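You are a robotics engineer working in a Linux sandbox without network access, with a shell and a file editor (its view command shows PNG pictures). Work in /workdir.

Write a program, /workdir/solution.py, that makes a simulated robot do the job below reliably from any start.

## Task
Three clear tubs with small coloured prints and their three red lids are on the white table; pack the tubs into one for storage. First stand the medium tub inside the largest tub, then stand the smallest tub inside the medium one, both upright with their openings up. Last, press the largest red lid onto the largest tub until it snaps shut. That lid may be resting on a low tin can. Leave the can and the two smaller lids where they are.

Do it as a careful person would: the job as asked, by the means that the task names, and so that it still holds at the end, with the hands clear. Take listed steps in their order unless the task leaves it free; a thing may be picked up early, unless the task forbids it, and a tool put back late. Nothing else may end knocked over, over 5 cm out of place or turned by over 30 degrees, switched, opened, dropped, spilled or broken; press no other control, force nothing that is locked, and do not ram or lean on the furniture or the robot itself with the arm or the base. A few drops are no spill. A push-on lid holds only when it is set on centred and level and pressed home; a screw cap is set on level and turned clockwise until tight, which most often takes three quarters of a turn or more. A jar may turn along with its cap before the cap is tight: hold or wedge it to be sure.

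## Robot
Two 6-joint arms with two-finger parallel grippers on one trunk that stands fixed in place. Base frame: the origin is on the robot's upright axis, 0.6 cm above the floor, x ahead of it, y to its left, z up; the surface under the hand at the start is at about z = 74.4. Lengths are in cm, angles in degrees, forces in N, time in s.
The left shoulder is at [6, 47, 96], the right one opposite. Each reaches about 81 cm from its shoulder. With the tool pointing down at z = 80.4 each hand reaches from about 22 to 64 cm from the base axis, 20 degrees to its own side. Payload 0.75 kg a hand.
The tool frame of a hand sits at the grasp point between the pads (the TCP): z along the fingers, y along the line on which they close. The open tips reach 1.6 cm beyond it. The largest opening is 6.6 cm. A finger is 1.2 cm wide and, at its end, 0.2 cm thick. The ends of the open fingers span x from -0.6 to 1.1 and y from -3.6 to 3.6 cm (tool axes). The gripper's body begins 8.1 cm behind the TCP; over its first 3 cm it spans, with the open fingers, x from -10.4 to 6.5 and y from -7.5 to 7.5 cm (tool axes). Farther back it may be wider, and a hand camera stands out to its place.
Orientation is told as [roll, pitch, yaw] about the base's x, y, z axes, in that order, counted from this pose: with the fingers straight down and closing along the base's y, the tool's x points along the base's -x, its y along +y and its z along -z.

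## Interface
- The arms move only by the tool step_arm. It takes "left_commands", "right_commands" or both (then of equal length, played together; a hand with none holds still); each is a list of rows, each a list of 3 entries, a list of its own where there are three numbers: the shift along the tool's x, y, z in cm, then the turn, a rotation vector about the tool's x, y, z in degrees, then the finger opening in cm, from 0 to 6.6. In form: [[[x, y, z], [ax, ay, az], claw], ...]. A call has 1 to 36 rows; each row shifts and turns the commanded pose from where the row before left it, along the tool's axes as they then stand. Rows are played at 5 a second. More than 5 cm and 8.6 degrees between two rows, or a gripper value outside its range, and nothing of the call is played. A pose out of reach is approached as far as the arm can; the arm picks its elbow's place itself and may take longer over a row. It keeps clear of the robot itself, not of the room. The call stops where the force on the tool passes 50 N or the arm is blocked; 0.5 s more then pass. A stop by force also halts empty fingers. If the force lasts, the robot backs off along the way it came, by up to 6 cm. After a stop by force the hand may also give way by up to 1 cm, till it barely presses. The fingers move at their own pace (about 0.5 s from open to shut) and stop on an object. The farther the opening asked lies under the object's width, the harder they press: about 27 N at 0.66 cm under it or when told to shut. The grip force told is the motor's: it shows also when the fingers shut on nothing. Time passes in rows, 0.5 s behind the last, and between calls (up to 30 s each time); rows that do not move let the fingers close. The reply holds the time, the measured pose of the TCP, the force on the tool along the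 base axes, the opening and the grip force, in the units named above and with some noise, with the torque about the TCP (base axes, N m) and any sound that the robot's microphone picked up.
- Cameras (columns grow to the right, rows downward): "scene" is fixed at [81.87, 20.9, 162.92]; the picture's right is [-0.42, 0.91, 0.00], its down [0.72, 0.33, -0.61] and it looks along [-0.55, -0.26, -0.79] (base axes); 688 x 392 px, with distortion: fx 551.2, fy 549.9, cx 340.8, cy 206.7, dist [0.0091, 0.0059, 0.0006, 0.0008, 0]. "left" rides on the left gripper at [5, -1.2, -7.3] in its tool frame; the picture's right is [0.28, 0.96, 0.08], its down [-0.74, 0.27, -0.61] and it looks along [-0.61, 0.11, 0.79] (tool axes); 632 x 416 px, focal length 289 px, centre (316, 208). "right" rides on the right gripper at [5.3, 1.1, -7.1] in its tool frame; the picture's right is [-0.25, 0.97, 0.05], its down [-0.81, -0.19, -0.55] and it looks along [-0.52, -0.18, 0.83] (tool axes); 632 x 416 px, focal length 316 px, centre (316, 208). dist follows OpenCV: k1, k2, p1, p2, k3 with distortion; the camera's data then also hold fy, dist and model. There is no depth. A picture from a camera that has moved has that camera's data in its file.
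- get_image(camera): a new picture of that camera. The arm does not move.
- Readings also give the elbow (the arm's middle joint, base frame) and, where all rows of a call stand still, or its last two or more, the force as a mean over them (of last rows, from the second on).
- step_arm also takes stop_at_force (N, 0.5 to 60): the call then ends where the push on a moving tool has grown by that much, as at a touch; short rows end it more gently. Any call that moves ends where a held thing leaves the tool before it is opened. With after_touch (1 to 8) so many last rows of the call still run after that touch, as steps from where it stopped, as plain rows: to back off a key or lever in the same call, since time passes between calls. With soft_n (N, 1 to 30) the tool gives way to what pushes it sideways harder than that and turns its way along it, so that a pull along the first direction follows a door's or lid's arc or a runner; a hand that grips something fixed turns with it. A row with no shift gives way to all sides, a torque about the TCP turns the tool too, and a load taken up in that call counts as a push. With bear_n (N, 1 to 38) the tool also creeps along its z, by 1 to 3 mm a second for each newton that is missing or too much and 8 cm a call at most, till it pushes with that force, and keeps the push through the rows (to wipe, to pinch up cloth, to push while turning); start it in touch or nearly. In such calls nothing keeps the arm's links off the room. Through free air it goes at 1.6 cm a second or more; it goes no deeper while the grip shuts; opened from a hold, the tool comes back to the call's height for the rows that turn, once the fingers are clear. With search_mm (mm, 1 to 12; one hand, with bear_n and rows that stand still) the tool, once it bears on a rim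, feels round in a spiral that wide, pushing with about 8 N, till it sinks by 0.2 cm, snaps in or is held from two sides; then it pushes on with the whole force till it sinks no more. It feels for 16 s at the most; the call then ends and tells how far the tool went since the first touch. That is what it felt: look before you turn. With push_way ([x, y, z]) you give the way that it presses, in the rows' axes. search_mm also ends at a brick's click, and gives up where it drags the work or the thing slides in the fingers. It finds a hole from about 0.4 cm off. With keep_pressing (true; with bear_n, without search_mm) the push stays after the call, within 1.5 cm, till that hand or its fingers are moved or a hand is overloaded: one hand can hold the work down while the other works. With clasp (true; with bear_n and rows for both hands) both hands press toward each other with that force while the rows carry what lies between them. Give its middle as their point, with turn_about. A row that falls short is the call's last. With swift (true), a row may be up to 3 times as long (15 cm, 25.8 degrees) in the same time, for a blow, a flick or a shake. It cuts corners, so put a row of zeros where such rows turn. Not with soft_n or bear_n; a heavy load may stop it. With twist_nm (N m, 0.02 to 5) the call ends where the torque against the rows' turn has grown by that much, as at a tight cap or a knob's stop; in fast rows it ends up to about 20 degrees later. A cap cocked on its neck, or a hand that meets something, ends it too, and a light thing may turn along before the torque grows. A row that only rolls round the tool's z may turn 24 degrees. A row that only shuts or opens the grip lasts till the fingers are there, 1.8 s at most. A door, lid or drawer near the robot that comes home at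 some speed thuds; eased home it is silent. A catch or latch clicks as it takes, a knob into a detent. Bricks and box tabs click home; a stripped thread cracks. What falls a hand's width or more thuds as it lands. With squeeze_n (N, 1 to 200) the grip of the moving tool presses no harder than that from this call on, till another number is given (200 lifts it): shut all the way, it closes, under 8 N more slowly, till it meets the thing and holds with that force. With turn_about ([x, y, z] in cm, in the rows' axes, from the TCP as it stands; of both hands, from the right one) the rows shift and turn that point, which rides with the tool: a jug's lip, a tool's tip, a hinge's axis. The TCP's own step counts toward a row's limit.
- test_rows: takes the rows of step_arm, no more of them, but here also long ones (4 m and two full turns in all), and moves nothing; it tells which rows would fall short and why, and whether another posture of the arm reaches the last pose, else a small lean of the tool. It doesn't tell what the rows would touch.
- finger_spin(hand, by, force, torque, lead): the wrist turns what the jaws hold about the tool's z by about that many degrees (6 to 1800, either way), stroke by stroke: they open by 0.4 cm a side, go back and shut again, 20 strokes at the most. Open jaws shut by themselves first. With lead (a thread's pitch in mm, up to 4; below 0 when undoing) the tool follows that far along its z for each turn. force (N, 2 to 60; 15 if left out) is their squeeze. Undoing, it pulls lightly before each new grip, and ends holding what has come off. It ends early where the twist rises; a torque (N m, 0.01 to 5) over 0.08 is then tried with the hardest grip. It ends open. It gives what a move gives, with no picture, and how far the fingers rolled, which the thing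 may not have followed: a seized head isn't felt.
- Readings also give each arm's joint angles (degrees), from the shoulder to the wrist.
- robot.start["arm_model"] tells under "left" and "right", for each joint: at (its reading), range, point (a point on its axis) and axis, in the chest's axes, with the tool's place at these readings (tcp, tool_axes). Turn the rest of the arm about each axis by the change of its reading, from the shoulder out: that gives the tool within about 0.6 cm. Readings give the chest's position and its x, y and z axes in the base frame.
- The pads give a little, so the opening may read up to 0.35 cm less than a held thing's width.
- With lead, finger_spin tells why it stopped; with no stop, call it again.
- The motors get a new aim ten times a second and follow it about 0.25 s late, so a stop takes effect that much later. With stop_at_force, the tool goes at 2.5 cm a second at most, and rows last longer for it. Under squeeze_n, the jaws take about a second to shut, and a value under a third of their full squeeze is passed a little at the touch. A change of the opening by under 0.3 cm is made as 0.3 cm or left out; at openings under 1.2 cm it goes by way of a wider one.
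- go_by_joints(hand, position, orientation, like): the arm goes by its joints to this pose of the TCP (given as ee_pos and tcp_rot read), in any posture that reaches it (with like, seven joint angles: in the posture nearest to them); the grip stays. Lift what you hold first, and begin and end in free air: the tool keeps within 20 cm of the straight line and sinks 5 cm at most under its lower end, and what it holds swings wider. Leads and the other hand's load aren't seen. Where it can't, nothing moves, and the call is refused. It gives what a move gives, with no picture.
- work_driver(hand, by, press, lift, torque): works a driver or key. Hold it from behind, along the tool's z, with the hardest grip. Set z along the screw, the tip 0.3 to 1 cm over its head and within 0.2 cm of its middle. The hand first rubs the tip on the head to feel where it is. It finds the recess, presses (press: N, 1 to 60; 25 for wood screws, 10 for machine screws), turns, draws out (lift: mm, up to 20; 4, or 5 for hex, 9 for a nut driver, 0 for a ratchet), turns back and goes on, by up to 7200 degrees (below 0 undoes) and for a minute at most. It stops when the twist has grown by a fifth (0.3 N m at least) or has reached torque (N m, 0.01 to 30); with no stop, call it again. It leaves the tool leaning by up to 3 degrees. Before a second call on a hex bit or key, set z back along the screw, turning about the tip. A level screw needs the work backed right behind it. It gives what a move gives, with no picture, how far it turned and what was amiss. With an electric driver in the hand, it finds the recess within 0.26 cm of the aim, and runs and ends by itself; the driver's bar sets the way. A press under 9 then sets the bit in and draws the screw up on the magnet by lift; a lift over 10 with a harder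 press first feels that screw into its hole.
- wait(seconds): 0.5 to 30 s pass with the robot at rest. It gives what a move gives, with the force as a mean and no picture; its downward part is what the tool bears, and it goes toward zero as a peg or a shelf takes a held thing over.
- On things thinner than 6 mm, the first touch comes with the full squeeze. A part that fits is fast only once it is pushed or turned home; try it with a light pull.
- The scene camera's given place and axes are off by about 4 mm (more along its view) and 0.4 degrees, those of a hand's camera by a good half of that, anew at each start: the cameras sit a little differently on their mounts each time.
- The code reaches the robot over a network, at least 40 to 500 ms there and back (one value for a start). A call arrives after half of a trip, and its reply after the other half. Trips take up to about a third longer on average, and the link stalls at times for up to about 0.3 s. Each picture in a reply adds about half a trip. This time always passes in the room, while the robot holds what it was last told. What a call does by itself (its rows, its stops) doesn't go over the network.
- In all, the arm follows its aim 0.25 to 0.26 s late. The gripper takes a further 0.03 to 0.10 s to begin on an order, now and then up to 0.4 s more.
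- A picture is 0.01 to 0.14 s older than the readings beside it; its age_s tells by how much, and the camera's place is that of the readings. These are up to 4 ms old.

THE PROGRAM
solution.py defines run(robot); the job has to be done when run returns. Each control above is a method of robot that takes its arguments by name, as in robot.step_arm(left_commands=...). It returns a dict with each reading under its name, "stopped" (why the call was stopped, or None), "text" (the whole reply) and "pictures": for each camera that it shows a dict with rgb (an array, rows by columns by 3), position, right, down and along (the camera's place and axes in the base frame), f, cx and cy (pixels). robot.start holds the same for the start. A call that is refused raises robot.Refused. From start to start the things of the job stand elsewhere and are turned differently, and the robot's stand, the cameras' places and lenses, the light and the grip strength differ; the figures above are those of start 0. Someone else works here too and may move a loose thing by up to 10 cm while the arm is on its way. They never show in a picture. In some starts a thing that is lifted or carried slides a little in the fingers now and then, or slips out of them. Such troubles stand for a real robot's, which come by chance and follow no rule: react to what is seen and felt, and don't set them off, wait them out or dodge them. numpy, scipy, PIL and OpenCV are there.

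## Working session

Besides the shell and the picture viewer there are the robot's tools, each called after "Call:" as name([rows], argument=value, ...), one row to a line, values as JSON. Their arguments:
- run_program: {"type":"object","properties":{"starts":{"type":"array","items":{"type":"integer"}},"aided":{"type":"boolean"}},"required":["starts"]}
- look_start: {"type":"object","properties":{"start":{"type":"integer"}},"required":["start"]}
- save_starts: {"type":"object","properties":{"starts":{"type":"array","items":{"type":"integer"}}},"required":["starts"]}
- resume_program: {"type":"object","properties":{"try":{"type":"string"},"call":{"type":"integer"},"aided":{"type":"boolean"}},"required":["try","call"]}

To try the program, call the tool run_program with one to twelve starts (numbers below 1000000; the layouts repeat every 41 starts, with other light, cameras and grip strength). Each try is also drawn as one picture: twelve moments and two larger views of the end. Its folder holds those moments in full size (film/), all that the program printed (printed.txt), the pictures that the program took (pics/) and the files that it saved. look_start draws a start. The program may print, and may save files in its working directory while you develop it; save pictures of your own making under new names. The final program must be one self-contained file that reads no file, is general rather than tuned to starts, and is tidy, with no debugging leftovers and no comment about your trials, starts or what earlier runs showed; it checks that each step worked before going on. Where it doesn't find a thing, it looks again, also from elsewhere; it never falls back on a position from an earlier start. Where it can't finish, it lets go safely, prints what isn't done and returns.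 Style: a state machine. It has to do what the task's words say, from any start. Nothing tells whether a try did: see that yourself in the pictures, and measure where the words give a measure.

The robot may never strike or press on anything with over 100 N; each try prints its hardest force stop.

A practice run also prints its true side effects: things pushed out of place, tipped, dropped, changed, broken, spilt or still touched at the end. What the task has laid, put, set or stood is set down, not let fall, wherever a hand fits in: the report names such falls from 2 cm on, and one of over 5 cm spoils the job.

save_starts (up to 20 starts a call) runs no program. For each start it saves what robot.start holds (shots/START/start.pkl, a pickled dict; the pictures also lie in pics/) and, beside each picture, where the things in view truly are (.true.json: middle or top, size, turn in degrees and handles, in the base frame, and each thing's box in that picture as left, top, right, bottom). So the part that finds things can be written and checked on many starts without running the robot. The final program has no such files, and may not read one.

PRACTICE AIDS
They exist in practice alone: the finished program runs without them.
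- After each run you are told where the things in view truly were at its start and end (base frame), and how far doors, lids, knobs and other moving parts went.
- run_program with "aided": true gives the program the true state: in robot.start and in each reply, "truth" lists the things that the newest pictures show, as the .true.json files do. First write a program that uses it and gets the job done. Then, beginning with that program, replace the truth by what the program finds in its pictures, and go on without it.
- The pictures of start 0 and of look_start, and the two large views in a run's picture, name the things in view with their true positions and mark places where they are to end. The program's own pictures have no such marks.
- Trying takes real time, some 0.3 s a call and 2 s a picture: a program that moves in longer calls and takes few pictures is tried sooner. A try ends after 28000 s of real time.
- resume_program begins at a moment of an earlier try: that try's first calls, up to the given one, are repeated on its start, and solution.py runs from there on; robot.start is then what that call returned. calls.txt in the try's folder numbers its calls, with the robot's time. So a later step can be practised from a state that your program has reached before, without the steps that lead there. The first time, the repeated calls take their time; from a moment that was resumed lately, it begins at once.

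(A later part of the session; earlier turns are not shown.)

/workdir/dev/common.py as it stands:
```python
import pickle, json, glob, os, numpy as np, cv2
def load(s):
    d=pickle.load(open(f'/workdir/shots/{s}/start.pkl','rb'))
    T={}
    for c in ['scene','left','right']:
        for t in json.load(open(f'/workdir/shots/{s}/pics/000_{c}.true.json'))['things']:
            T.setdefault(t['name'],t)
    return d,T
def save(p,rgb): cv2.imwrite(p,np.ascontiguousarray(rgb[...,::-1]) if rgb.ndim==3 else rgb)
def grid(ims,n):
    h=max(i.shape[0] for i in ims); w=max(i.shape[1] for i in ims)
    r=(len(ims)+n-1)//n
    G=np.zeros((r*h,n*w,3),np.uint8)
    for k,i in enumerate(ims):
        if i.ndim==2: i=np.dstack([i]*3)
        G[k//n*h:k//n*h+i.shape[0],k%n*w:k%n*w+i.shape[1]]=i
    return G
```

```bash
cd /workdir/dev; python3 -c "
from common import *
names={}
for s in range(60):
    d,T=load(s)
    for n,t in T.items(): names.setdefault(n,set()).add(str(t.get('size')))
    f=lambda n:(('%5.1f,%6.1f'%tuple(T[n]['centre'][:2])) if n in T else '     ?      ')
    L=np.array([6,47]);R=np.array([6,-47])
    g=lambda n:(('%3d/%3d'%(np.linalg.norm(T[n]['centre'][:2]-L),np.linalg.norm(T[n]['centre'][:2]-R))) if n in T else '   ?   ')
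    ns=['large printed tub','medium printed tub','small printed tub','large lid']
    z=T['large printed tub']['foot_top_z'][0]
    print('%2d'%s,' | '.join(f(n)+' '+g(n) for n in ns),z,round(T['large lid']['foot_top_z'][0]-z,1) if 'large lid' in T else '?', [T[n]['tilt'] for n in ns if n in T and T[n]['tilt']])
for n,v in names.items(): print(n,len(v),list(v)[:3])
d,T=load(12); print(T.keys())
im=d['pictures']['scene']['rgb'][290:392,220:360]
save('t.png',cv2.resize(im,None,fx=6,fy=6,interpolation=cv2.INTER_CUBIC))
"
```

```text
 0  52.1,  -9.4  72/ 59 |  53.4, -27.1  87/ 51 |  35.5, -19.8  73/ 40 |  40.4,  25.3  40/ 80 74.3 3.5 []
 1  57.5,  -0.7  70/ 69 |  66.1, -26.4  94/ 63 |  42.1, -13.6  70/ 49 |  46.9,  24.2  46/ 82 75.1 3.5 []
 2  55.3,   1.8  66/ 69 |  58.2, -21.9  86/ 57 |  43.0, -11.1  68/ 51 |  53.0,  21.8  53/ 83 75.0 3.5 []
 3  41.2,  16.0  46/ 72 |  44.9,  -3.7  63/ 58 |  24.6,  -9.4  59/ 41 |  39.6,  32.8  36/ 86 74.0 3.5 []
 4  43.4,  49.8  37/103 |  60.6,  20.0  60/ 86 |  43.8,  27.4  42/ 83 |  24.3,  42.8  18/ 91 74.5 3.5 []
 5  50.7, -51.4 108/ 44 |  16.3, -66.5 113/ 22 |  27.5, -34.4  84/ 24 |  52.6, -22.6  83/ 52 75.8 3.4 []
 6  44.8,  -9.8  68/ 53 |  45.4, -33.8  89/ 41 |  24.0, -13.3  62/ 38 |  42.7,  18.4  46/ 74 74.8 3.5 []
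 7  47.5, -84.0 137/ 55 |  18.6,-109.4 156/ 63 |  11.2, -92.6 139/ 45 |      ?          ?    75.8 ? []
 8  34.6,   4.7  51/ 59 |  34.6, -11.1  64/ 45 |  21.8, -11.8  60/ 38 |  47.9,  29.6  45/ 87 75.8 3.4 []
 9  60.1,  58.3  55/118 |  73.7,  46.7  67/115 |  65.7,  38.5  60/104 |      ?          ?    75.9 ? []
10  44.8,  -2.1  62/ 59 |  47.4, -16.1  75/ 51 |  24.3,  10.6  40/ 60 |  40.1,  18.7  44/ 74 74.6 3.5 []
11  43.4,  -2.3  61/ 58 |  49.1, -20.8  80/ 50 |  29.2, -18.4  69/ 36 |  57.1,  11.6  62/ 77 74.3 3.5 []
12  61.1,  13.5  64/ 81 |  54.7, -23.2  85/ 54 |  39.8,   5.0  53/ 62 |  39.1,  25.1  39/ 79 75.1 3.5 []
13  43.8,  -8.7  67/ 53 |  51.4, -27.2  86/ 49 |  30.1, -23.9  74/ 33 |  38.5,  28.2  37/ 81 74.8 3.5 []
14  54.4,  -6.6  72/ 63 |  62.6, -29.1  94/ 59 |  39.3,  -1.0  58/ 56 |  52.4,  14.9  56/ 77 74.7 3.5 []
15  48.4,   9.1  56/ 70 |  45.0,  -8.8  68/ 54 |  22.9,   9.2  41/ 58 |  38.2,  31.9  35/ 85 74.8 3.5 []
16  62.1,  -9.7  79/ 67 |  66.3, -26.3  94/ 63 |  43.8,  -5.6  64/ 56 |  56.1,  12.0  61/ 77 75.7 3.5 []
17  64.7,  11.7  68/ 83 |  52.4, -25.3  85/ 51 |  54.1,   1.0  66/ 67 |  54.2,  25.9  52/ 87 74.7 3.5 []
18  47.5,   5.8  58/ 67 |  48.4, -21.4  80/ 49 |  26.3,   0.3  50/ 51 |  40.0,  31.6  37/ 85 75.5 3.5 []
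19  56.5,   2.1  67/ 70 |  50.5, -16.0  77/ 54 |  40.1, -14.7  70/ 46 |  58.3,  16.8  60/ 82 75.6 3.4 []
20  48.3,  -6.1  67/ 58 |  42.2, -31.0  85/ 39 |  26.1, -14.9  65/ 37 |  44.1,  23.8  44/ 80 75.2 3.5 []
21  46.0,   5.2  57/ 65 |  43.4, -23.5  79/ 44 |  30.8,  -9.8  61/ 44 |  48.9,  29.2  46/ 87 74.8 3.5 []
22  49.3,  -2.1  65/ 62 |  45.9, -22.0  79/ 47 |  26.7,   7.3  44/ 58 |  43.9,  26.5  43/ 82 75.1 3.5 []
23  50.0,  -2.6  66/ 62 |  45.7, -23.2  80/ 46 |  28.1,  -4.0  55/ 48 |  56.2,  16.1  58/ 80 74.5 3.5 []
24  46.7,   5.2  58/ 66 |  53.7, -21.6  83/ 54 |  24.2,  -9.6  59/ 41 |  43.5,  22.5  44/ 78 74.6 3.5 []
25  59.0,  20.7  59/ 85 |  60.5,  -3.3  74/ 69 |  37.2,  -5.6  61/ 51 |  44.8,  31.0  41/ 87 74.9 3.5 []
26  42.4,  12.5  50/ 69 |  55.1, -12.1  76/ 60 |  38.5, -13.6  68/ 46 |  42.5,  33.2  39/ 88 74.6 3.5 []
27  45.1,  10.4  53/ 69 |  43.8,  -9.0  67/ 53 |  24.1,   3.0  47/ 53 |  42.6,  29.1  40/ 84 75.0 3.5 []
28  46.1,   5.1  57/ 65 |  42.3, -25.7  81/ 42 |  26.4,  -4.8  55/ 46 |  46.2,  24.5  46/ 82 75.1 3.5 []
29  60.8,  17.8  62/ 84 |  60.2,  -7.4  76/ 67 |  34.4, -11.7  65/ 45 |  40.5,  20.7  43/ 75 75.7 3.5 []
30  43.6,  -5.7  64/ 55 |  52.3, -36.0  95/ 47 |  26.7, -16.1  66/ 37 |  55.6,  23.6  54/ 86 74.6 3.5 []
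31  40.9,   2.1  56/ 60 |  46.5, -30.7  87/ 43 |  31.3, -18.0  69/ 38 |  45.2,  30.4  42/ 86 75.3 3.5 []
32  47.9,  78.6  52/132 |  63.3,  71.7  62/131 |  26.2,  68.5  29/117 |      ?          ?    75.8 ? []
33  44.2,  11.2  52/ 69 |  44.8,  -7.8  67/ 55 |  28.3,   3.9  48/ 55 |  41.5,  31.0  38/ 85 75.6 3.5 []
34  43.1,  12.8  50/ 70 |  47.8, -10.9  71/ 55 |  24.0,  -4.9  54/ 45 |  45.7,  29.2  43/ 85 75.0 3.4 []
35  47.2,  -1.3  63/ 61 |  44.8, -33.3  89/ 41 |  26.9,  -4.4  55/ 47 |  51.1,  23.4  50/ 83 74.6 3.4 []
36  48.3,   4.1  60/ 66 |  50.2, -12.0  73/ 56 |  23.4,  -8.8  58/ 41 |  52.5,  20.5  53/ 81 74.1 3.5 []
37  44.2,   4.5  57/ 64 |  39.9, -28.6  82/ 38 |  24.4,  -3.5  53/ 47 |  49.5,  24.7  48/ 83 75.3 3.5 []
38  44.1, -13.3  71/ 50 |  40.9, -35.1  89/ 36 |  23.3, -22.5  71/ 29 |  45.6,  11.1  53/ 70 75.3 3.5 []
39  53.1,  -0.6  66/ 66 |  70.0, -22.0  94/ 68 |  37.3,  -5.9  61/ 51 |      ?          ?    75.5 ? []
40  44.2,   5.1  56/ 64 |  62.3, -21.1  88/ 61 |  35.8,  -8.3  62/ 48 |  43.3,  22.0  44/ 78 74.8 3.5 []
41  52.1,  -9.4  72/ 59 |  53.4, -27.1  87/ 51 |  35.5, -19.8  73/ 40 |  40.4,  25.3  40/ 80 74.3 3.5 []
42  57.5,  -0.7  70/ 69 |  66.1, -26.4  94/ 63 |  42.1, -13.6  70/ 49 |  46.9,  24.2  46/ 82 75.1 3.5 []
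43  55.3,   1.8  66/ 69 |  58.2, -21.9  86/ 57 |  43.0, -11.1  68/ 51 |  53.0,  21.8  53/ 83 75.0 3.5 []
44  41.2,  16.0  46/ 72 |  44.9,  -3.7  63/ 58 |  24.6,  -9.4  59/ 41 |  39.6,  32.8  36/ 86 74.0 3.5 []
45  43.4,  49.8  37/103 |  60.6,  20.0  60/ 86 |  43.8,  27.4  42/ 83 |  24.3,  42.8  18/ 91 74.5 3.5 []
46  50.7, -51.4 108/ 44 |  16.1, -66.0 113/ 21 |  27.6, -34.4  84/ 25 |  52.6, -22.6  83/ 52 75.8 3.4 []
47  44.8,  -9.7  68/ 53 |  45.4, -33.8  89/ 41 |  24.0, -13.3  62/ 38 |  42.7,  18.4  46/ 74 74.8 3.5 []
48  47.5, -84.0 137/ 55 |  18.6,-109.4 156/ 63 |  11.2, -92.6 139/ 45 |      ?          ?    75.8 ? []
49  34.6,   4.7  51/ 59 |  34.6, -11.1  64/ 45 |  21.8, -11.9  60/ 38 |  47.9,  29.6  45/ 87 75.8 3.4 []
50  60.1,  58.2  55/118 |  73.7,  46.6  67/115 |  65.7,  38.5  60/104 |      ?          ?    75.9 ? []
51  44.8,  -2.1  62/ 59 |  47.4, -16.1  75/ 51 |  24.3,  10.6  40/ 60 |  40.1,  18.7  44/ 74 74.6 3.5 []
52  43.4,  -2.3  61/ 58 |  49.1, -20.8  80/ 50 |  29.2, -18.4  69/ 36 |  57.1,  11.6  62/ 77 74.3 3.5 []
53  61.1,  13.5  64/ 81 |  54.7, -23.2  85/ 54 |  39.8,   5.0  53/ 62 |  39.1,  25.1  39/ 79 75.1 3.5 []
54  43.8,  -8.7  67/ 53 |  51.4, -27.2  86/ 49 |  30.1, -23.9  74/ 33 |  38.5,  28.2  37/ 81 74.8 3.5 []
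55  54.4,  -6.6  72/ 63 |  62.6, -29.1  94/ 59 |  39.3,  -1.0  58/ 56 |  52.4,  14.9  56/ 77 74.7 3.5 []
56  48.4,   9.1  56/ 70 |  45.0,  -8.8  68/ 54 |  22.9,   9.2  41/ 58 |  38.2,  31.9  35/ 85 74.8 3.5 []
57  62.1,  -9.7  79/ 67 |  66.3, -26.3  94/ 63 |  43.8,  -5.6  64/ 56 |  56.1,  12.0  61/ 77 75.7 3.5 []
58  64.7,  11.7  68/ 83 |  52.4, -25.3  85/ 51 |  54.1,   1.0  66/ 67 |  54.2,  25.9  52/ 87 74.7 3.5 []
59  47.5,   5.8  58/ 67 |  48.4, -21.4  80/ 49 |  26.3,   0.3  50/ 51 |  40.0,  31.6  37/ 85 75.5 3.5 []
medium printed tub 1 ['[9.6, 9.6, 5.6]']
tub large 1 ['[9.1, 9.1]']
small printed tub 1 ['[7.3, 7.3, 4.4]']
tub medium 1 ['[7.6, 7.6]']
large printed tub 1 ['[11.5, 11.5, 6.8]']
large lid 1 ['[12.1, 12.1, 1.0]']
small lid 1 ['[7.9, 7.9, 1.0]']
porridge oats box 17 ['[14.0, 7.6, 20.0]', '[15.1, 7.7, 22.1]', '[13.2, 7.0, 23.0]']
medium lid 1 ['[10.2, 10.2, 1.0]']
can of tuna 1 ['[8.5, 8.5, 3.8]']
funnel 1 ['[13.5, 11.5, 12.5]']
washing-up liquid pump 1 ['None']
washing-up liquid 1 ['[7.2, 7.2, 14.7]']
kitchen scale tare button 1 ['None']
kitchen roll 1 ['[11.2, 11.2, 23.0]']
microwave door 1 ['None']
kitchen scale 1 ['[17.0, 22.0, 1.8]']
dict_keys(['medium printed tub', 'tub large', 'small printed tub', 'tub medium', 'large printed tub', 'porridge oats box', 'large lid'])
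```

View /workdir/dev/t.png

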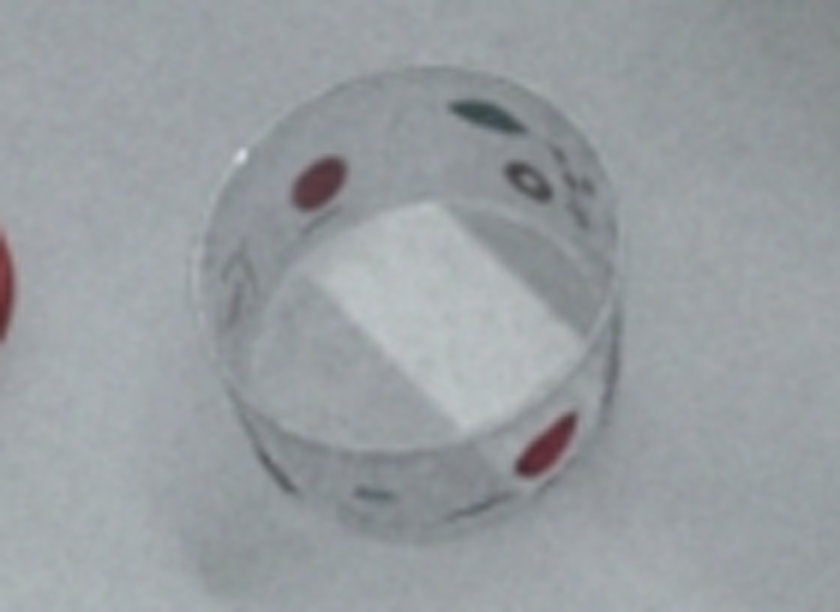

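```bash
cd /workdir; cat > dev/lib0.py <<'E'
import numpy as np, cv2, pickle, time
from scipy.spatial.transform import Rotation as Rot
R0=np.diag([-1.,1,-1])
def rot_of(rpy): return Rot.from_euler('xyz',rpy,degrees=True).as_matrix()@R0
def Rz(a): return Rot.from_euler('z',a,degrees=True).as_matrix()
def Ry(a): return Rot.from_euler('y',a,degrees=True).as_matrix()
def Rx(a): return Rot.from_euler('x',a,degrees=True).as_matrix()
def tool(yaw,tilt=0,roll=0): return Rz(yaw)@Ry(-tilt)@Rx(roll)@R0
SH={'left':np.array([6,47,96.]),'right':np.array([6,-47,96.])}
class Bot:
    def __init__(s,robot):
        s.r=robot; s.last=robot.start; s.log=[]; s.T={}
        s.cmd={h:[np.array(s.last[h+'_ee_pos']),rot_of(s.last[h+'_tcp_rot']),s.last[h+'_width']] for h in SH}
        s.note('start',robot.start)
    def note(s,tag,r):
        for t in r.get('truth',[]) or []:
            s.T[t['name']]=t
        if 'left_ee_pos' in r: s.last=r
        s.log.append((tag,r,{h:list(v) for h,v in s.cmd.items()}))
    def pos(s,h): return np.array(s.last[h+'_ee_pos'])
    def rot(s,h): return rot_of(s.last[h+'_tcp_rot'])
    def move(s,h,p=None,R=None,w=None,step=3.,deg=7.,hold=0,tag='',**kw):
        p0,Ra,w0=s.cmd[h]
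        p=p0 if p is None else np.array(p,float); R=Ra if R is None else R; w=w0 if w is None else w
        rv=Rot.from_matrix(Ra.T@R).as_rotvec()
        n=max(1,int(np.ceil(max(np.linalg.norm(p-p0)/step,np.degrees(np.linalg.norm(rv))/deg))))
        rows=[];Rc=Ra
        for i in range(n):
            rows.append([(Rc.T@(p-p0)/n).tolist(),np.degrees(rv/n).tolist(),float(w)]); Rc=Rc@Rot.from_rotvec(rv/n).as_matrix()
        rows+=[[[0,0,0],[0,0,0],float(w)]]*hold
        t0=time.time()
        for k in range(0,len(rows),36):
            r=s.r.step_arm(**{h+'_commands':rows[k:k+36]},**kw)
            if r['stopped']: break
        s.cmd[h]=[p,R,w]; s.note('move '+tag,r)
        e=Rot.from_matrix(s.rot(h)@R.T).as_rotvec(degrees=True)
        print(f"{tag:12s} t={r['time']:.1f} cmd {p.round(2)} err {(s.pos(h)-p).round(2)} rerr {e.round(1)} F {r[h+'_contact_force']} M {r[h+'_moment']} w {r[h+'_width']} gf {r[h+'_gripper_force']} stop {r['stopped']} real {time.time()-t0:.1f} pics {list(r.get('pictures',{}))}",[l for l in r['text'].split('\n') if not l.startswith(('left_','right_','chest','time'))])
        return r
    def pic(s,c,tag=''):
        t0=time.time(); r=s.r.get_image(camera=c); s.note('pic '+c+' '+tag,r); return r['pictures'][c]
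    def show(s,*names):
        for n in names: print('   truth',n,s.T[n]['centre'],s.T[n].get('tilt'),s.T[n].get('foot_top_z'),s.T[n].get('yaw'))
    def dump(s): pickle.dump(s.log,open('log.pkl','wb'))
E
cat dev/lib0.py > solution.py; cat >> solution.py <<'E'
def run(robot):
    import os
    print(os.getcwd(), [a for a in dir(robot) if not a.startswith('_')])
    b=Bot(robot)
    try:
        print(robot.start['truth'])
        lid=np.array(b.T['large lid']['centre']); med=np.array(b.T['medium printed tub']['centre'])
        h='left'
        r=b.move(h,w=0,hold=3,tag='shut'); print(r['text']); print(list(r))
        r=robot.get_image(camera='left'); print(r['text'],list(r)); b.note('pic left',r)
        for i in range(3): b.move(h,hold=1,tag='still')
        d=lid-SH[h]; yaw=np.degrees(np.arctan2(d[1],d[0]))
        R=tool(yaw)
        g=lid+R[:,1]*-5.7
        for dz in (14,8,5,3.5):
            b.move(h,g+[0,0,dz],R,w=2.5,hold=1,tag='lid%s'%dz); b.pic(h); b.pic('scene')
        b.move(h,g+[0,0,8],R)
        R2=tool(yaw,45)
        u=np.array([np.cos(np.radians(yaw)),np.sin(np.radians(yaw)),0])
        b.move(h,lid-u*8+[0,0,8],R2,w=6.6)
        b.move(h,lid-u*8+[0,0,2],R2,w=6.6,hold=1); b.pic(h); b.pic('scene')
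        b.move(h,lid-u*8+[0,0,20],R,w=6.6,hold=1)
        h='right'
        d=med-SH[h]; yaw=np.degrees(np.arctan2(d[1],d[0]))
        R=tool(yaw); g=med+R[:,1]*4.7+[0,0,2.8]
        for dz in (14,8,4):
            b.move(h,g+[0,0,dz],R,w=2.5,hold=1,tag='med%s'%dz); b.pic(h); b.pic('scene')
        for w in (0,1,4,6.6):
            b.move(h,w=w,hold=3,tag='w'); b.pic(h)
        for k in range(6): b.move(h,b.cmd[h][0]+[0.2,0,0],hold=1,tag='small x')
        for k in range(6): b.move(h,b.cmd[h][0]+[0,0.2,0],hold=1,tag='small y')
        for k in range(6): b.move(h,b.cmd[h][0]+[0,-0.2,0],hold=1,tag='small -y')
        for k in range(6): b.move(h,b.cmd[h][0]+[0,0,0.2],hold=1,tag='small z')
        for k in range(6): b.move(h,b.cmd[h][0]+[0,0,-0.2],hold=1,tag='small -z')
    finally: b.dump()
E
```

```text
(no output)
```

Call:
run_program(starts=[0], aided=true)

```text
start 0: the program ran to its end; ended at 67 s after 70 calls; force stops 0; side effects: none; picture: runs/004_start0/film.png
truly, at the start (base frame, cm): medium printed tub middle [53.4, -27.1, 77.1], turned -178.0 degrees; tub large top [52.1, -9.4, 74.6], turned 138.0 degrees; small printed tub middle [35.5, -19.8, 76.5], turned -49.0 degrees; tub medium top [53.4, -27.1, 74.6], turned -178.0 degrees; large printed tub middle [52.1, -9.4, 77.7], turned 138.0 degrees; large lid middle [40.4, 25.3, 78.3], turned -70.0 degrees; small lid middle [67.0, -14.1, 74.8], turned -123.0 degrees; porridge oats box middle [61.4, -49.8, 85.6], turned -40.0 degrees; medium lid middle [69.3, -33.7, 74.8], turned -102.0 degrees
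truly, at the end (base frame, cm): medium printed tub middle [53.4, -27.1, 77.1], turned -178.0 degrees; tub large top [52.1, -9.4, 74.6], turned 138.0 degrees; small printed tub middle [35.5, -19.8, 76.5], turned -49.0 degrees; tub medium top [53.4, -27.1, 74.6], turned -178.0 degrees; large printed tub middle [52.1, -9.4, 77.7], turned 138.0 degrees; large lid middle [40.4, 25.3, 78.3], turned -70.0 degrees; can of tuna middle [40.4, 25.3, 76.2], turned -70.0 degrees; small lid middle [67.0, -14.1, 74.8], turned -123.0 degrees; medium lid middle [69.3, -33.7, 74.8], turned -102.0 degrees; porridge oats box middle [61.4, -49.8, 85.6], turned -40.0 degrees; kitchen scale middle [30.5, 69.0, 75.2], turned -85.0 degrees
allow a turn about the tool's z of: [170.0, -180.0]"]
small z      t=57.3 cmd [ 52.78 -22.77  84.5 ] err [-0.24  0.09 -1.  ] rerr [-0.4  1.  -0.3] F [0.7, 0.7, -3.7] M [0.15, -0.37, -0.04] w 6.6 gf 0.1 stop None real 0.8 pics [] ["right joints allow a turn about the tool's z of: [170.0, -180.0]"]
small z      t=58.4 cmd [ 52.78 -22.77  84.7 ] err [-0.37  0.03 -1.19] rerr [-0.5  1.3 -0.3] F [-5.2, -1.0, -5.0] M [0.21, -0.35, -0.01] w 6.6 gf 0.1 stop None real 0.7 pics [] ["right joints allow a turn about the tool's z of: [170.0, -180.0]"]
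small z      t=59.5 cmd [ 52.78 -22.77  84.9 ] err [-0.42 -0.02 -1.41] rerr [-0.7  1.5 -0.3] F [-2.6, -2.1, -6.1] M [0.17, -0.38, -0.02] w 6.6 gf 0.1 stop None real 0.8 pics [] ["right joints allow a turn about the tool's z of: [170.0, -180.0]"]
small z      t=60.6 cmd [ 52.78 -22.77  85.1 ] err [-0.49 -0.06 -1.56] rerr [-0.8  1.7 -0.3] F [-4.7, -1.4, -8.0] M [0.2, -0.37, -0.04] w 6.6 gf 0.0 stop None real 0.9 pics [] ["right joints allow a turn about the tool's z of: [170.0, -180.0]"]
small -z     t=61.7 cmd [ 52.78 -22.77  84.9 ] err [-0.48 -0.06 -1.35] rerr [-0.8  1.7 -0.3] F [-4.6, -2.3, -5.5] M [0.05, -0.04, -0.02] w 6.6 gf 0.1 stop None real 0.7 pics [] ["right joints allow a turn about the tool's z of: [170.0, -180.0]"]
small -z     t=62.8 cmd [ 52.78 -22.77  84.7 ] err [-0.47 -0.06 -1.15] rerr [-0.8  1.7 -0.3] F [-1.2, -0.1, -4.0] M [-0.16, 0.36, -0.04] w 6.6 gf 0.1 stop None real 0.7 pics [] ["right joints allow a turn about the tool's z of: [170.0, -180.0]"]
small -z     t=63.9 cmd [ 52.78 -22.77  84.5 ] err [-0.34 -0.02 -0.94] rerr [-0.6  1.4 -0.3] F [7.4, 4.6, -1.9] M [-0.15, 0.38, 0.0] w 6.6 gf 0.1 stop None real 0.8 pics [] ["right joints allow a turn about the tool's z of: [170.0, -180.0]"]
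small -z     t=65.0 cmd [ 52.78 -22.77  84.3 ] err [-0.28  0.06 -0.77] rerr [-0.5  1.1 -0.3] F [9.5, 5.6, 0.0] M [-0.17, 0.34, -0.05] w 6.6 gf 0.1 stop None real 0.8 pics [] ["right joints allow a turn about the tool's z of: [170.0, -180.0]"]
small -z     t=66.1 cmd [ 52.78 -22.77  84.1 ] err [-0.16  0.12 -0.56] rerr [-0.3  0.8 -0.3] F [10.9, 6.4, 0.4] M [-0.18, 0.37, -0.07] w 6.6 gf 0.0 stop None real 0.9 pics [] ["right joints allow a turn about the tool's z of: [170.0, -180.0]"]
small -z     t=67.2 cmd [ 52.78 -22.77  83.9 ] err [-0.12  0.15 -0.39] rerr [-0.3  0.6 -0.3] F [12.2, 7.3, 1.5] M [-0.18, 0.35, -0.05] w 6.6 gf 0.1 stop None real 0.7 pics [] ["right joints allow a turn about the tool's z of: [170.0, -180.0]"]
```

```bash
cd /workdir; ls runs/004_start0 runs/004_start0/pics; sed 's/\["\(left\|right\) joints allow[^]]*\]"\]//' runs/004_start0/printed.txt | cut -c1-260 | head -90
```

```text
runs/004_start0:
calls.txt
film
film.png
log.pkl
pics
printed.txt
solution.py

runs/004_start0/pics:
000_left.json
000_left.png
000_right.json
000_right.png
000_scene.json
000_scene.png
002_left.json
002_left.png
008_left.json
008_left.png
009_scene.json
009_scene.png
011_left.json
011_left.png
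012_scene.json
012_scene.png
014_left.json
014_left.png
015_scene.json
015_scene.png
017_left.json
017_left.png
018_scene.json
018_scene.png
022_left.json
022_left.png
023_scene.json
023_scene.png
026_right.json
026_right.png
027_scene.json
027_scene.png
029_right.json
029_right.png
030_scene.json
030_scene.png
032_right.json
032_right.png
033_scene.json
033_scene.png
035_right.json
035_right.png
037_right.json
037_right.png
040_right.json
040_right.png
042_right.json
042_right.png
/workdir/runs/004_start0 ['Refused', 'start']
[{'name': 'medium printed tub', 'centre': [53.4, -27.1, 77.1], 'size': [9.6, 9.6, 5.6], 'yaw': -178.0, 'tilt': 0, 'foot_top_z': [74.3, 79.9]}, {'name': 'tub large', 'top': [52.1, -9.4, 74.6], 'size': [9.1, 9.1], 'yaw': 138.0}, {'name': 'small printed tub', 'ce
shut         t=1.8 cmd [ 34.25   9.14 101.15] err [-0.02  0.   -0.06] rerr [-0.1 -0.   0. ] F [3.1, -4.9, 0.6] M [0.12, -0.06, 0.02] w 0.0 gf 19.2 stop None real 1.5 pics [] 
time: 1.8
left_ee_pos: [34.23, 9.14, 101.09]
left_tcp_rot: [0.6, 0.4, 0.0]
left_contact_force: [3.1, -4.9, 0.6]
left_mean force: [3.62, -5.58, 2.88]
left_moment: [0.12, -0.06, 0.02]
left_width: 0.0
left_gripper_force: 19.2
left_joint angles: [53.3, 23.7, 0.0, 66.4, 0.0, 90.7, 53.2]
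left_elbow: [16.5, 33.0, 121.1]
right_ee_pos: [39.12, -20.61, 98.27]
right_tcp_rot: [-0.2, 0.6, 0.2]
right_contact_force: [-1.5, 0.5, -0.6]
right_mean force: [-1.01, 0.25, -0.28]
right_moment: [0.05, -0.17, -0.04]
right_width: 6.6
right_gripper_force: 0.0
right_joint angles: [38.4, 14.1, 0.0, 86.3, 0.2, 80.3, 38.2]
right_elbow: [16.21, -38.9, 123.61]
left joints allow a turn about the tool's z of: [220.0, -120.0]
chest position: [0.0, -0.01, 96.0]
chest axes: [[1.0, 0.0, 0.0], [0.0, 1.0, 0.0], [0.0, 0.0, 1.0]]
['stopped', 'text', 'time', 'left_ee_pos', 'left_tcp_rot', 'left_contact_force', 'left_mean force', 'left_moment', 'left_width', 'left_gripper_force', 'left_joint angles', 'left_elbow', 'right_ee_pos', 'right_tcp_rot', 'right_contact_force', 'right_mean force'
taken ['stopped', 'text', 'taken', 'truth', 'pictures']
still        t=3.2 cmd [ 34.25   9.14 101.15] err [-0.02  0.   -0.06] rerr [-0.1 -0.   0. ] F [3.6, -5.0, 2.7] M [0.13, -0.04, 0.01] w 0.0 gf 19.0 stop None real 0.8 pics [] 
still        t=4.3 cmd [ 34.25   9.14 101.15] err [-0.02  0.   -0.06] rerr [-0.1 -0.   0. ] F [3.0, -4.4, 1.7] M [0.18, -0.08, 0.0] w 0.0 gf 19.1 stop None real 0.8 pics [] 
still        t=5.4 cmd [ 34.25   9.14 101.15] err [-0.02  0.   -0.06] rerr [-0.1 -0.   0. ] F [3.0, -4.5, 2.0] M [0.16, -0.03, 0.04] w 0.0 gf 19.3 stop None real 0.7 pics [] 
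lid14        t=7.3 cmd [37.36 20.48 92.3 ] err [-0.12 -0.11 -0.71] rerr [ 0.7  1.  -0.2] F [13.0, -11.9, -1.3] M [0.24, 0.24, 0.02] w 2.5 gf 0.2 stop None real 1.5 pics [] 
lid8         t=9.2 cmd [37.36 20.48 86.3 ] err [ 0.1  -0.25  0.84] rerr [-0.6 -0.6 -0.2] F [1.3, -1.8, 6.3] M [0.3, 0.26, -0.04] w 2.5 gf 0.1 stop None real 1.1 pics [] 
lid5         t=10.9 cmd [37.36 20.48 83.3 ] err [ 0.19 -0.25  0.8 ] rerr [-0.7 -0.7 -0.2] F [1.6, -2.3, 6.7] M [0.27, 0.21, -0.02] w 2.5 gf 0.0 stop None real 0.8 pics [] 
lid3.5       t=12.6 cmd [37.36 20.48 81.8 ] err [ 0.19 -0.29  0.73] rerr [-0.6 -0.7 -0.2] F [2.5, -1.5, 6.7] M [0.32, 0.26, -0.07] w 2.5 gf 0.1 stop None real 0.8 pics [] 
             t=14.3 cmd [37.36 20.48 86.3 ] err [-0.35  0.14 -1.14] rerr [ 0.8  1.1 -0.2] F [-0.6, -0.5, -9.2] M [-0.18, -0.27, 0.02] w 2.5 gf 0.1 stop None real 0.9 pics [] 
             t=16.4 cmd [33.63 29.57 86.3 ] err [ 0.73 -2.01 -0.29] rerr [ 4.9  8.8 -0.3] F [10.5, -7.2, -4.4] M [0.28, 0.21, 0.17] w 6.56 gf 0.1 stop None real 1.5 pics [] ["left hand out of reach, approached as far as the arm can: row 6 (row 6: the arm can't
             t=17.5 cmd [33.63 29.57 80.3 ] err [ 0.76 -2.04  5.76] rerr [ 4.4  8.3 -0.3] F [6.4, -4.8, -0.9] M [0.14, 0.12, 0.11] w 6.56 gf 0.1 stop None real 0.8 pics [] ["left hand out of reach, approached as far as the arm can: row 1 (row 1: the arm can't 
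             t=19.0 cmd [33.63 29.57 98.3 ] err [  0.77  -2.04 -12.24] rerr [-19.5 -29.8  -0.1] F [7.5, -2.7, -3.5] M [-0.2, -0.06, 0.02] w 6.56 gf 0.1 stop None real 0.7 pics [] ["left hand out of reach, approached as far as the arm can: row 1 (row 1: the arm
med14        t=20.9 cmd [ 51.58 -22.77  93.9 ] err [-0.16  0.05  0.36] rerr [ 0.2 -0.1 -0.2] F [-19.7, -10.4, -4.2] M [0.15, -0.32, -0.02] w 2.53 gf 0.0 stop None real 1.3 pics [] 
med8         t=22.8 cmd [ 51.58 -22.77  87.9 ] err [0.1  0.19 0.73] rerr [ 0.4 -0.5 -0.2] F [3.1, 2.7, 6.0] M [-0.22, 0.33, -0.02] w 2.53 gf 0.1 stop None real 0.9 pics [] 
med4         t=24.7 cmd [ 51.58 -22.77  83.9 ] err [0.16 0.22 0.79] rerr [ 0.3 -0.5 -0.2] F [3.4, 2.1, 6.0] M [-0.17, 0.36, -0.03] w 2.53 gf 0.1 stop None real 1.0 pics [] 
w            t=27.0 cmd [ 51.58 -22.77  83.9 ] err [0.12 0.2  0.72] rerr [ 0.3 -0.4 -0.2] F [3.2, 1.7, 5.5] M [-0.14, 0.36, -0.03] w 0.0 gf 19.1 stop None real 1.2 pics [] 
w            t=29.9 cmd [ 51.58 -22.77  83.9 ] err [0.12 0.2  0.72] rerr [ 0.3 -0.4 -0.2] F [2.8, 1.3, 0.6] M [-0.04, 0.15, -0.02] w 1.0 gf 0.0 stop None real 1.6 pics [] 
w            t=31.9 cmd [ 51.58 -22.77  83.9 ] err [0.12 0.2  0.72] rerr [ 0.3 -0.4 -0.2] F [2.5, 2.3, 1.4] M [-0.03, 0.16, 0.0] w 4.0 gf 0.1 stop None real 1.1 pics [] 
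w            t=33.9 cmd [ 51.58 -22.77  83.9 ] err [0.12 0.2  0.72] rerr [ 0.3 -0.4 -0.2] F [3.3, 1.4, 1.3] M [0.0, 0.18, -0.01] w 6.6 gf 0.1 stop None real 1.1 pics [] 
small x      t=35.3 cmd [ 51.78 -22.77  83.9 ] err [-0.1   0.2   0.39] rerr [ 0.2 -0.1 -0.2] F [-17.6, -8.7, -0.5] M [0.2, -0.31, -0.06] w 6.6 gf 0.1 stop None real 0.8 pics [] 
small x      t=36.4 cmd [ 51.98 -22.77  83.9 ] err [-0.17  0.13  0.33] rerr [ 0.2 -0.1 -0.3] F [-18.8, -9.8, -0.2] M [0.18, -0.33, -0.06] w 6.6 gf 0.2 stop None real 0.8 pics [] 
small x      t=37.5 cmd [ 52.18 -22.77  83.9 ] err [-0.16  0.12  0.31] rerr [ 0.2 -0.1 -0.3] F [-18.3, -9.4, 0.0] M [0.23, -0.37, -0.05] w 6.6 gf 0.1 stop None real 0.8 pics [] 
small x      t=38.6 cmd [ 52.38 -22.77  83.9 ] err [-0.14  0.13  0.3 ] rerr [ 0.1 -0.1 -0.3] F [-19.0, -9.2, 0.8] M [0.22, -0.34, -0.03] w 6.6 gf 0.0 stop None real 1.0 pics [] 
small x      t=39.7 cmd [ 52.58 -22.77  83.9 ] err [-0.15  0.11  0.31] rerr [ 0.1 -0.1 -0.3] F [-18.9, -9.3, 0.4] M [0.19, -0.34, -0.06] w 6.6 gf 0.2 stop None real 0.8 pics [] 
small x      t=40.8 cmd [ 52.78 -22.77  83.9 ] err [-0.08  0.11  0.34] rerr [ 0.1 -0.1 -0.3] F [-19.7, -9.3, -0.3] M [0.23, -0.35, 0.0] w 6.6 gf 0.1 stop None real 0.8 pics [] 
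small y      t=41.9 cmd [ 52.78 -22.57  83.9 ] err [-0.04 -0.03  0.37] rerr [ 0.2 -0.1 -0.3] F [-18.5, -10.3, -0.4] M [0.19, -0.33, 0.01] w 6.6 gf 0.0 stop None real 0.8 pics [] 
small y      t=43.0 cmd [ 52.78 -22.37  83.9 ] err [ 0.05 -0.11  0.38] rerr [ 0.2 -0.1 -0.2] F [-19.1, -10.7, 0.3] M [0.2, -0.32, 0.01] w 6.6 gf 0.1 stop None real 0.8 pics [] 
small y      t=44.1 cmd [ 52.78 -22.17  83.9 ] err [ 0.06 -0.13  0.36] rerr [ 0.1 -0.1 -0.2] F [-17.7, -10.2, 0.0] M [0.17, -0.31, 0.01] w 6.6 gf 0.0 stop None real 0.9 pics [] 
small y      t=45.2 cmd [ 52.78 -21.97  83.9 ] err [ 0.05 -0.11  0.32] rerr [ 0.1 -0.1 -0.2] F [-18.6, -10.7, -0.4] M [0.22, -0.36, 0.02] w 6.6 gf 0.0 stop None real 0.7 pics [] 
small y      t=46.3 cmd [ 52.78 -21.77  83.9 ] err [-0.02 -0.15  0.28] rerr [ 0.1 -0.1 -0.2] F [-19.1, -10.8, 0.8] M [0.22, -0.27, 0.02] w 6.6 gf 0.1 stop None real 0.7 pics [] 
small y      t=47.4 cmd [ 52.78 -21.57  83.9 ] err [ 0.01 -0.14  0.37] rerr [ 0.1 -0.1 -0.2] F [-18.1, -10.6, -0.1] M [0.18, -0.28, 0.01] w 6.6 gf 0.0 stop None real 0.7 pics [] 
small -y     t=48.5 cmd [ 52.78 -21.77  83.9 ] err [-0.01  0.08  0.36] rerr [ 0.1 -0.1 -0.2] F [-17.9, -8.6, -0.1] M [0.16, -0.24, -0.04] w 6.6 gf 0.1 stop None real 0.7 pics [] 
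small -y     t=49.5 cmd [ 52.78 -21.97  83.9 ] err [0.03 0.21 0.36] rerr [ 0.1 -0.1 -0.3] F [-3.0, -1.1, 2.6] M [-0.03, 0.08, -0.05] w 6.6 gf 0.1 stop None real 0.9 pics [] 
small -y     t=50.6 cmd [ 52.78 -22.17  83.9 ] err [0.05 0.24 0.24] rerr [ 0.1  0.  -0.3] F [7.4, 4.7, 3.3] M [-0.17, 0.35, -0.04] w 6.6 gf 0.1 stop None real 0.7 pics [] 
small -y     t=51.8 cmd [ 52.78 -22.37  83.9 ] err [0.04 0.2  0.07] rerr [ 0.   0.2 -0.3] F [7.8, 5.8, 3.2] M [-0.17, 0.36, -0.04] w 6.6 gf 0.1 stop None real 0.7 pics [] 
small -y     t=52.9 cmd [ 52.78 -22.57  83.9 ] err [-0.    0.2  -0.14] rerr [-0.1  0.4 -0.3] F [7.5, 5.8, 1.5] M [-0.16, 0.26, -0.01] w 6.6 gf 0.1 stop None real 0.8 pics [] 
small -y     t=54.0 cmd [ 52.78 -22.77  83.9 ] err [-0.14  0.15 -0.42] rerr [-0.3  0.7 -0.3] F [13.4, 7.2, 1.2] M [-0.17, 0.35, -0.04] w 6.6 gf 0.0 stop None real 0.8 pics [] 
small z      t=55.1 cmd [ 52.78 -22.77  84.1 ] err [-0.14  0.15 -0.62] rerr [-0.3  0.7 -0.3] F [1.1, 1.1, -1.2] M [0.08, -0.11, -0.06] w 6.6 gf 0.1 stop None real 1.0 pics [] 
small z      t=56.2 cmd [ 52.78 -22.77  84.3 ] err [-0.18  0.13 -0.82] rerr [-0.3  0.8 -0.3] F [3.3, 1.5, -3.0] M [0.15, -0.22, -0.04] w 6.6 gf 0.0 stop None real 0.8 pics [] 
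small z      t=57.3 cmd [ 52.78 -22.77  84.5 ] err [-0.24  0.09 -1.  ] rerr [-0.4  1.  -0.3] F [0.7, 0.7, -3.7] M [0.15, -0.37, -0.04] w 6.6 gf 0.1 stop None real 0.8 pics [] 
small z      t=58.4 cmd [ 52.78 -22.77  84.7 ] err [-0.37  0.03 -1.19] rerr [-0.5  1.3 -0.3] F [-5.2, -1.0, -5.0] M [0.21, -0.35, -0.01] w 6.6 gf 0.1 stop None real 0.7 pics [] 
small z      t=59.5 cmd [ 52.78 -22.77  84.9 ] err [-0.42 -0.02 -1.41] rerr [-0.7  1.5 -0.3] F [-2.6, -2.1, -6.1] M [0.17, -0.38, -0.02] w 6.6 gf 0.1 stop None real 0.8 pics [] 
small z      t=60.6 cmd [ 52.78 -22.77  85.1 ] err [-0.49 -0.06 -1.56] rerr [-0.8  1.7 -0.3] F [-4.7, -1.4, -8.0] M [0.2, -0.37, -0.04] w 6.6 gf 0.0 stop None real 0.9 pics [] 
small -z     t=61.7 cmd [ 52.78 -22.77  84.9 ] err [-0.48 -0.06 -1.35] rerr [-0.8  1.7 -0.3] F [-4.6, -2.3, -5.5] M [0.05, -0.04, -0.02] w 6.6 gf 0.1 stop None real 0.7 pics [] 
small -z     t=62.8 cmd [ 52.78 -22.77  84.7 ] err [-0.47 -0.06 -1.15] rerr [-0.8  1.7 -0.3] F [-1.2, -0.1, -4.0] M [-0.16, 0.36, -0.04] w 6.6 gf 0.1 stop None real 0.7 pics [] 
small -z     t=63.9 cmd [ 52.78 -22.77  84.5 ] err [-0.34 -0.02 -0.94] rerr [-0.6  1.4 -0.3] F [7.4, 4.6, -1.9] M [-0.15, 0.38, 0.0] w 6.6 gf 0.1 stop None real 0.8 pics [] 
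small -z     t=65.0 cmd [ 52.78 -22.77  84.3 ] err [-0.28  0.06 -0.77] rerr [-0.5  1.1 -0.3] F [9.5, 5.6, 0.0] M [-0.17, 0.34, -0.05] w 6.6 gf 0.1 stop None real 0.8 pics [] 
small -z     t=66.1 cmd [ 52.78 -22.77  84.1 ] err [-0.16  0.12 -0.56] rerr [-0.3  0.8 -0.3] F [10.9, 6.4, 0.4] M [-0.18, 0.37, -0.07] w 6.6 gf 0.0 stop None real 0.9 pics [] 
small -z     t=67.2 cmd [ 52.78 -22.77  83.9 ] err [-0.12  0.15 -0.39] rerr [-0.3  0.6 -0.3] F [12.2, 7.3, 1.5] M [-0.18, 0.35, -0.05] w 6.6 gf 0.1 stop None real 0.7 pics [] 
```

View /workdir/runs/004_start0/film.png

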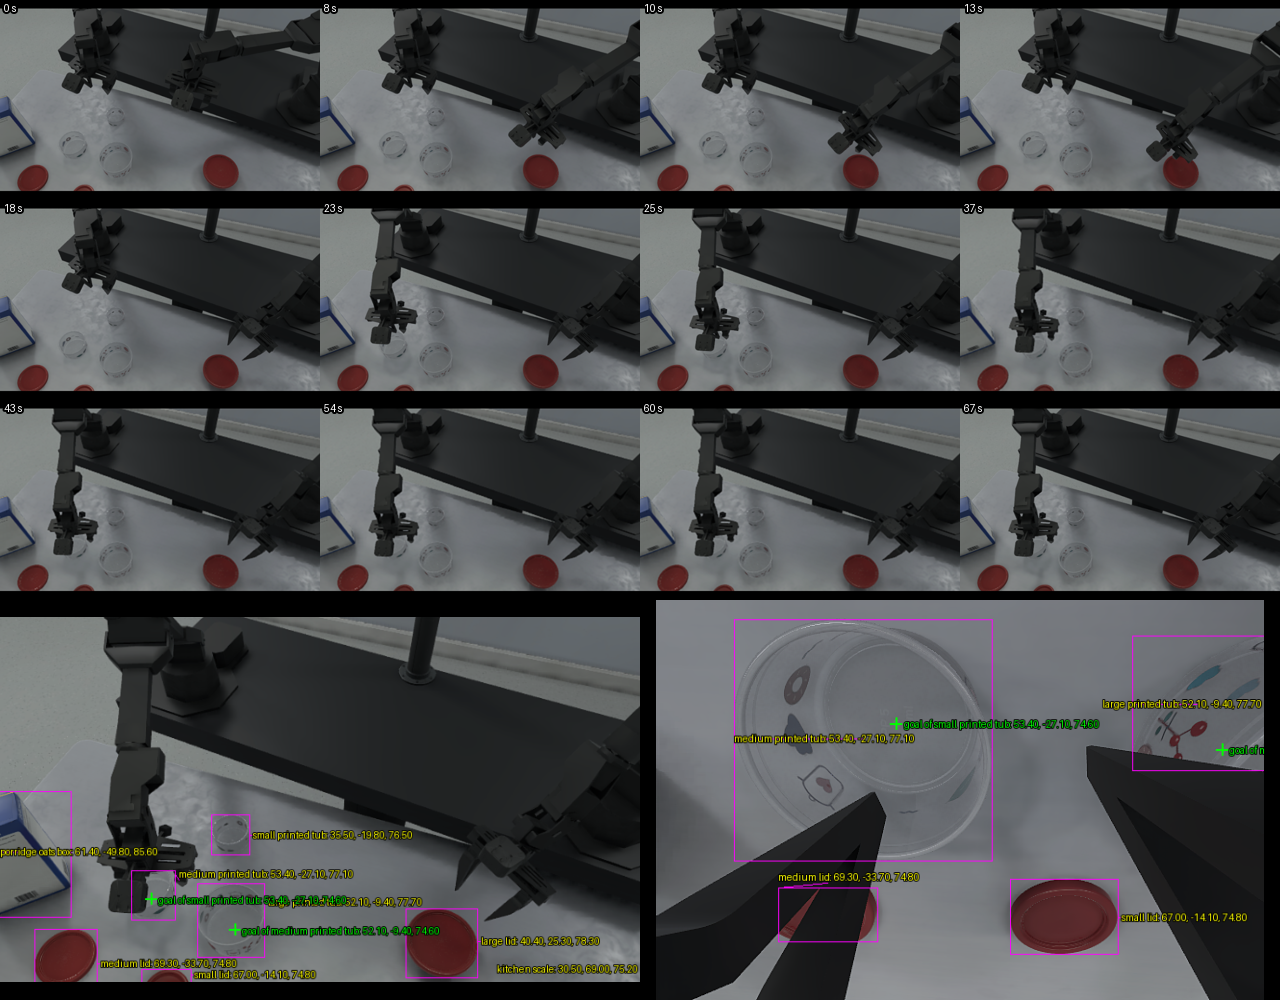

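```bash
cd /workdir; grep "out of reach" runs/004_start0/printed.txt | sed 's/.*pics//' ; cd dev; python3 -c "
from common import *
L=pickle.load(open('../runs/004_start0/log.pkl','rb'))
ims=[r['pictures'][c]['rgb'] for t,r,_ in L[1:] for c in ('left','right') if c in r.get('pictures',{})]
print(len(ims))
g=lambda i:np.clip(i*1.6,0,255).astype(np.uint8)
save('t.png',grid([g(i) for i in ims[:6]],2)); save('t2.png',grid([g(i) for i in ims[6:12]],2))
"
```

```text
 [] ["left hand out of reach, approached as far as the arm can: row 6 (row 6: the arm can't take that pose from this posture; short by 0.6 cm and 3.0 degrees)", "left joints allow a turn about the tool's z of: [230.0, -160.0]"]
 [] ["left hand out of reach, approached as far as the arm can: row 1 (row 1: the arm can't take that pose from this posture; short by 2.7 cm and 0.0 degrees)", "left joints allow a turn about the tool's z of: [260.0, -160.0]"]
 [] ["left hand out of reach, approached as far as the arm can: row 1 (row 1: the arm can't take that pose from this posture; short by 2.5 cm and 6.0 degrees)", "left joints allow a turn about the tool's z of: [240.0, -160.0]"]
13
```

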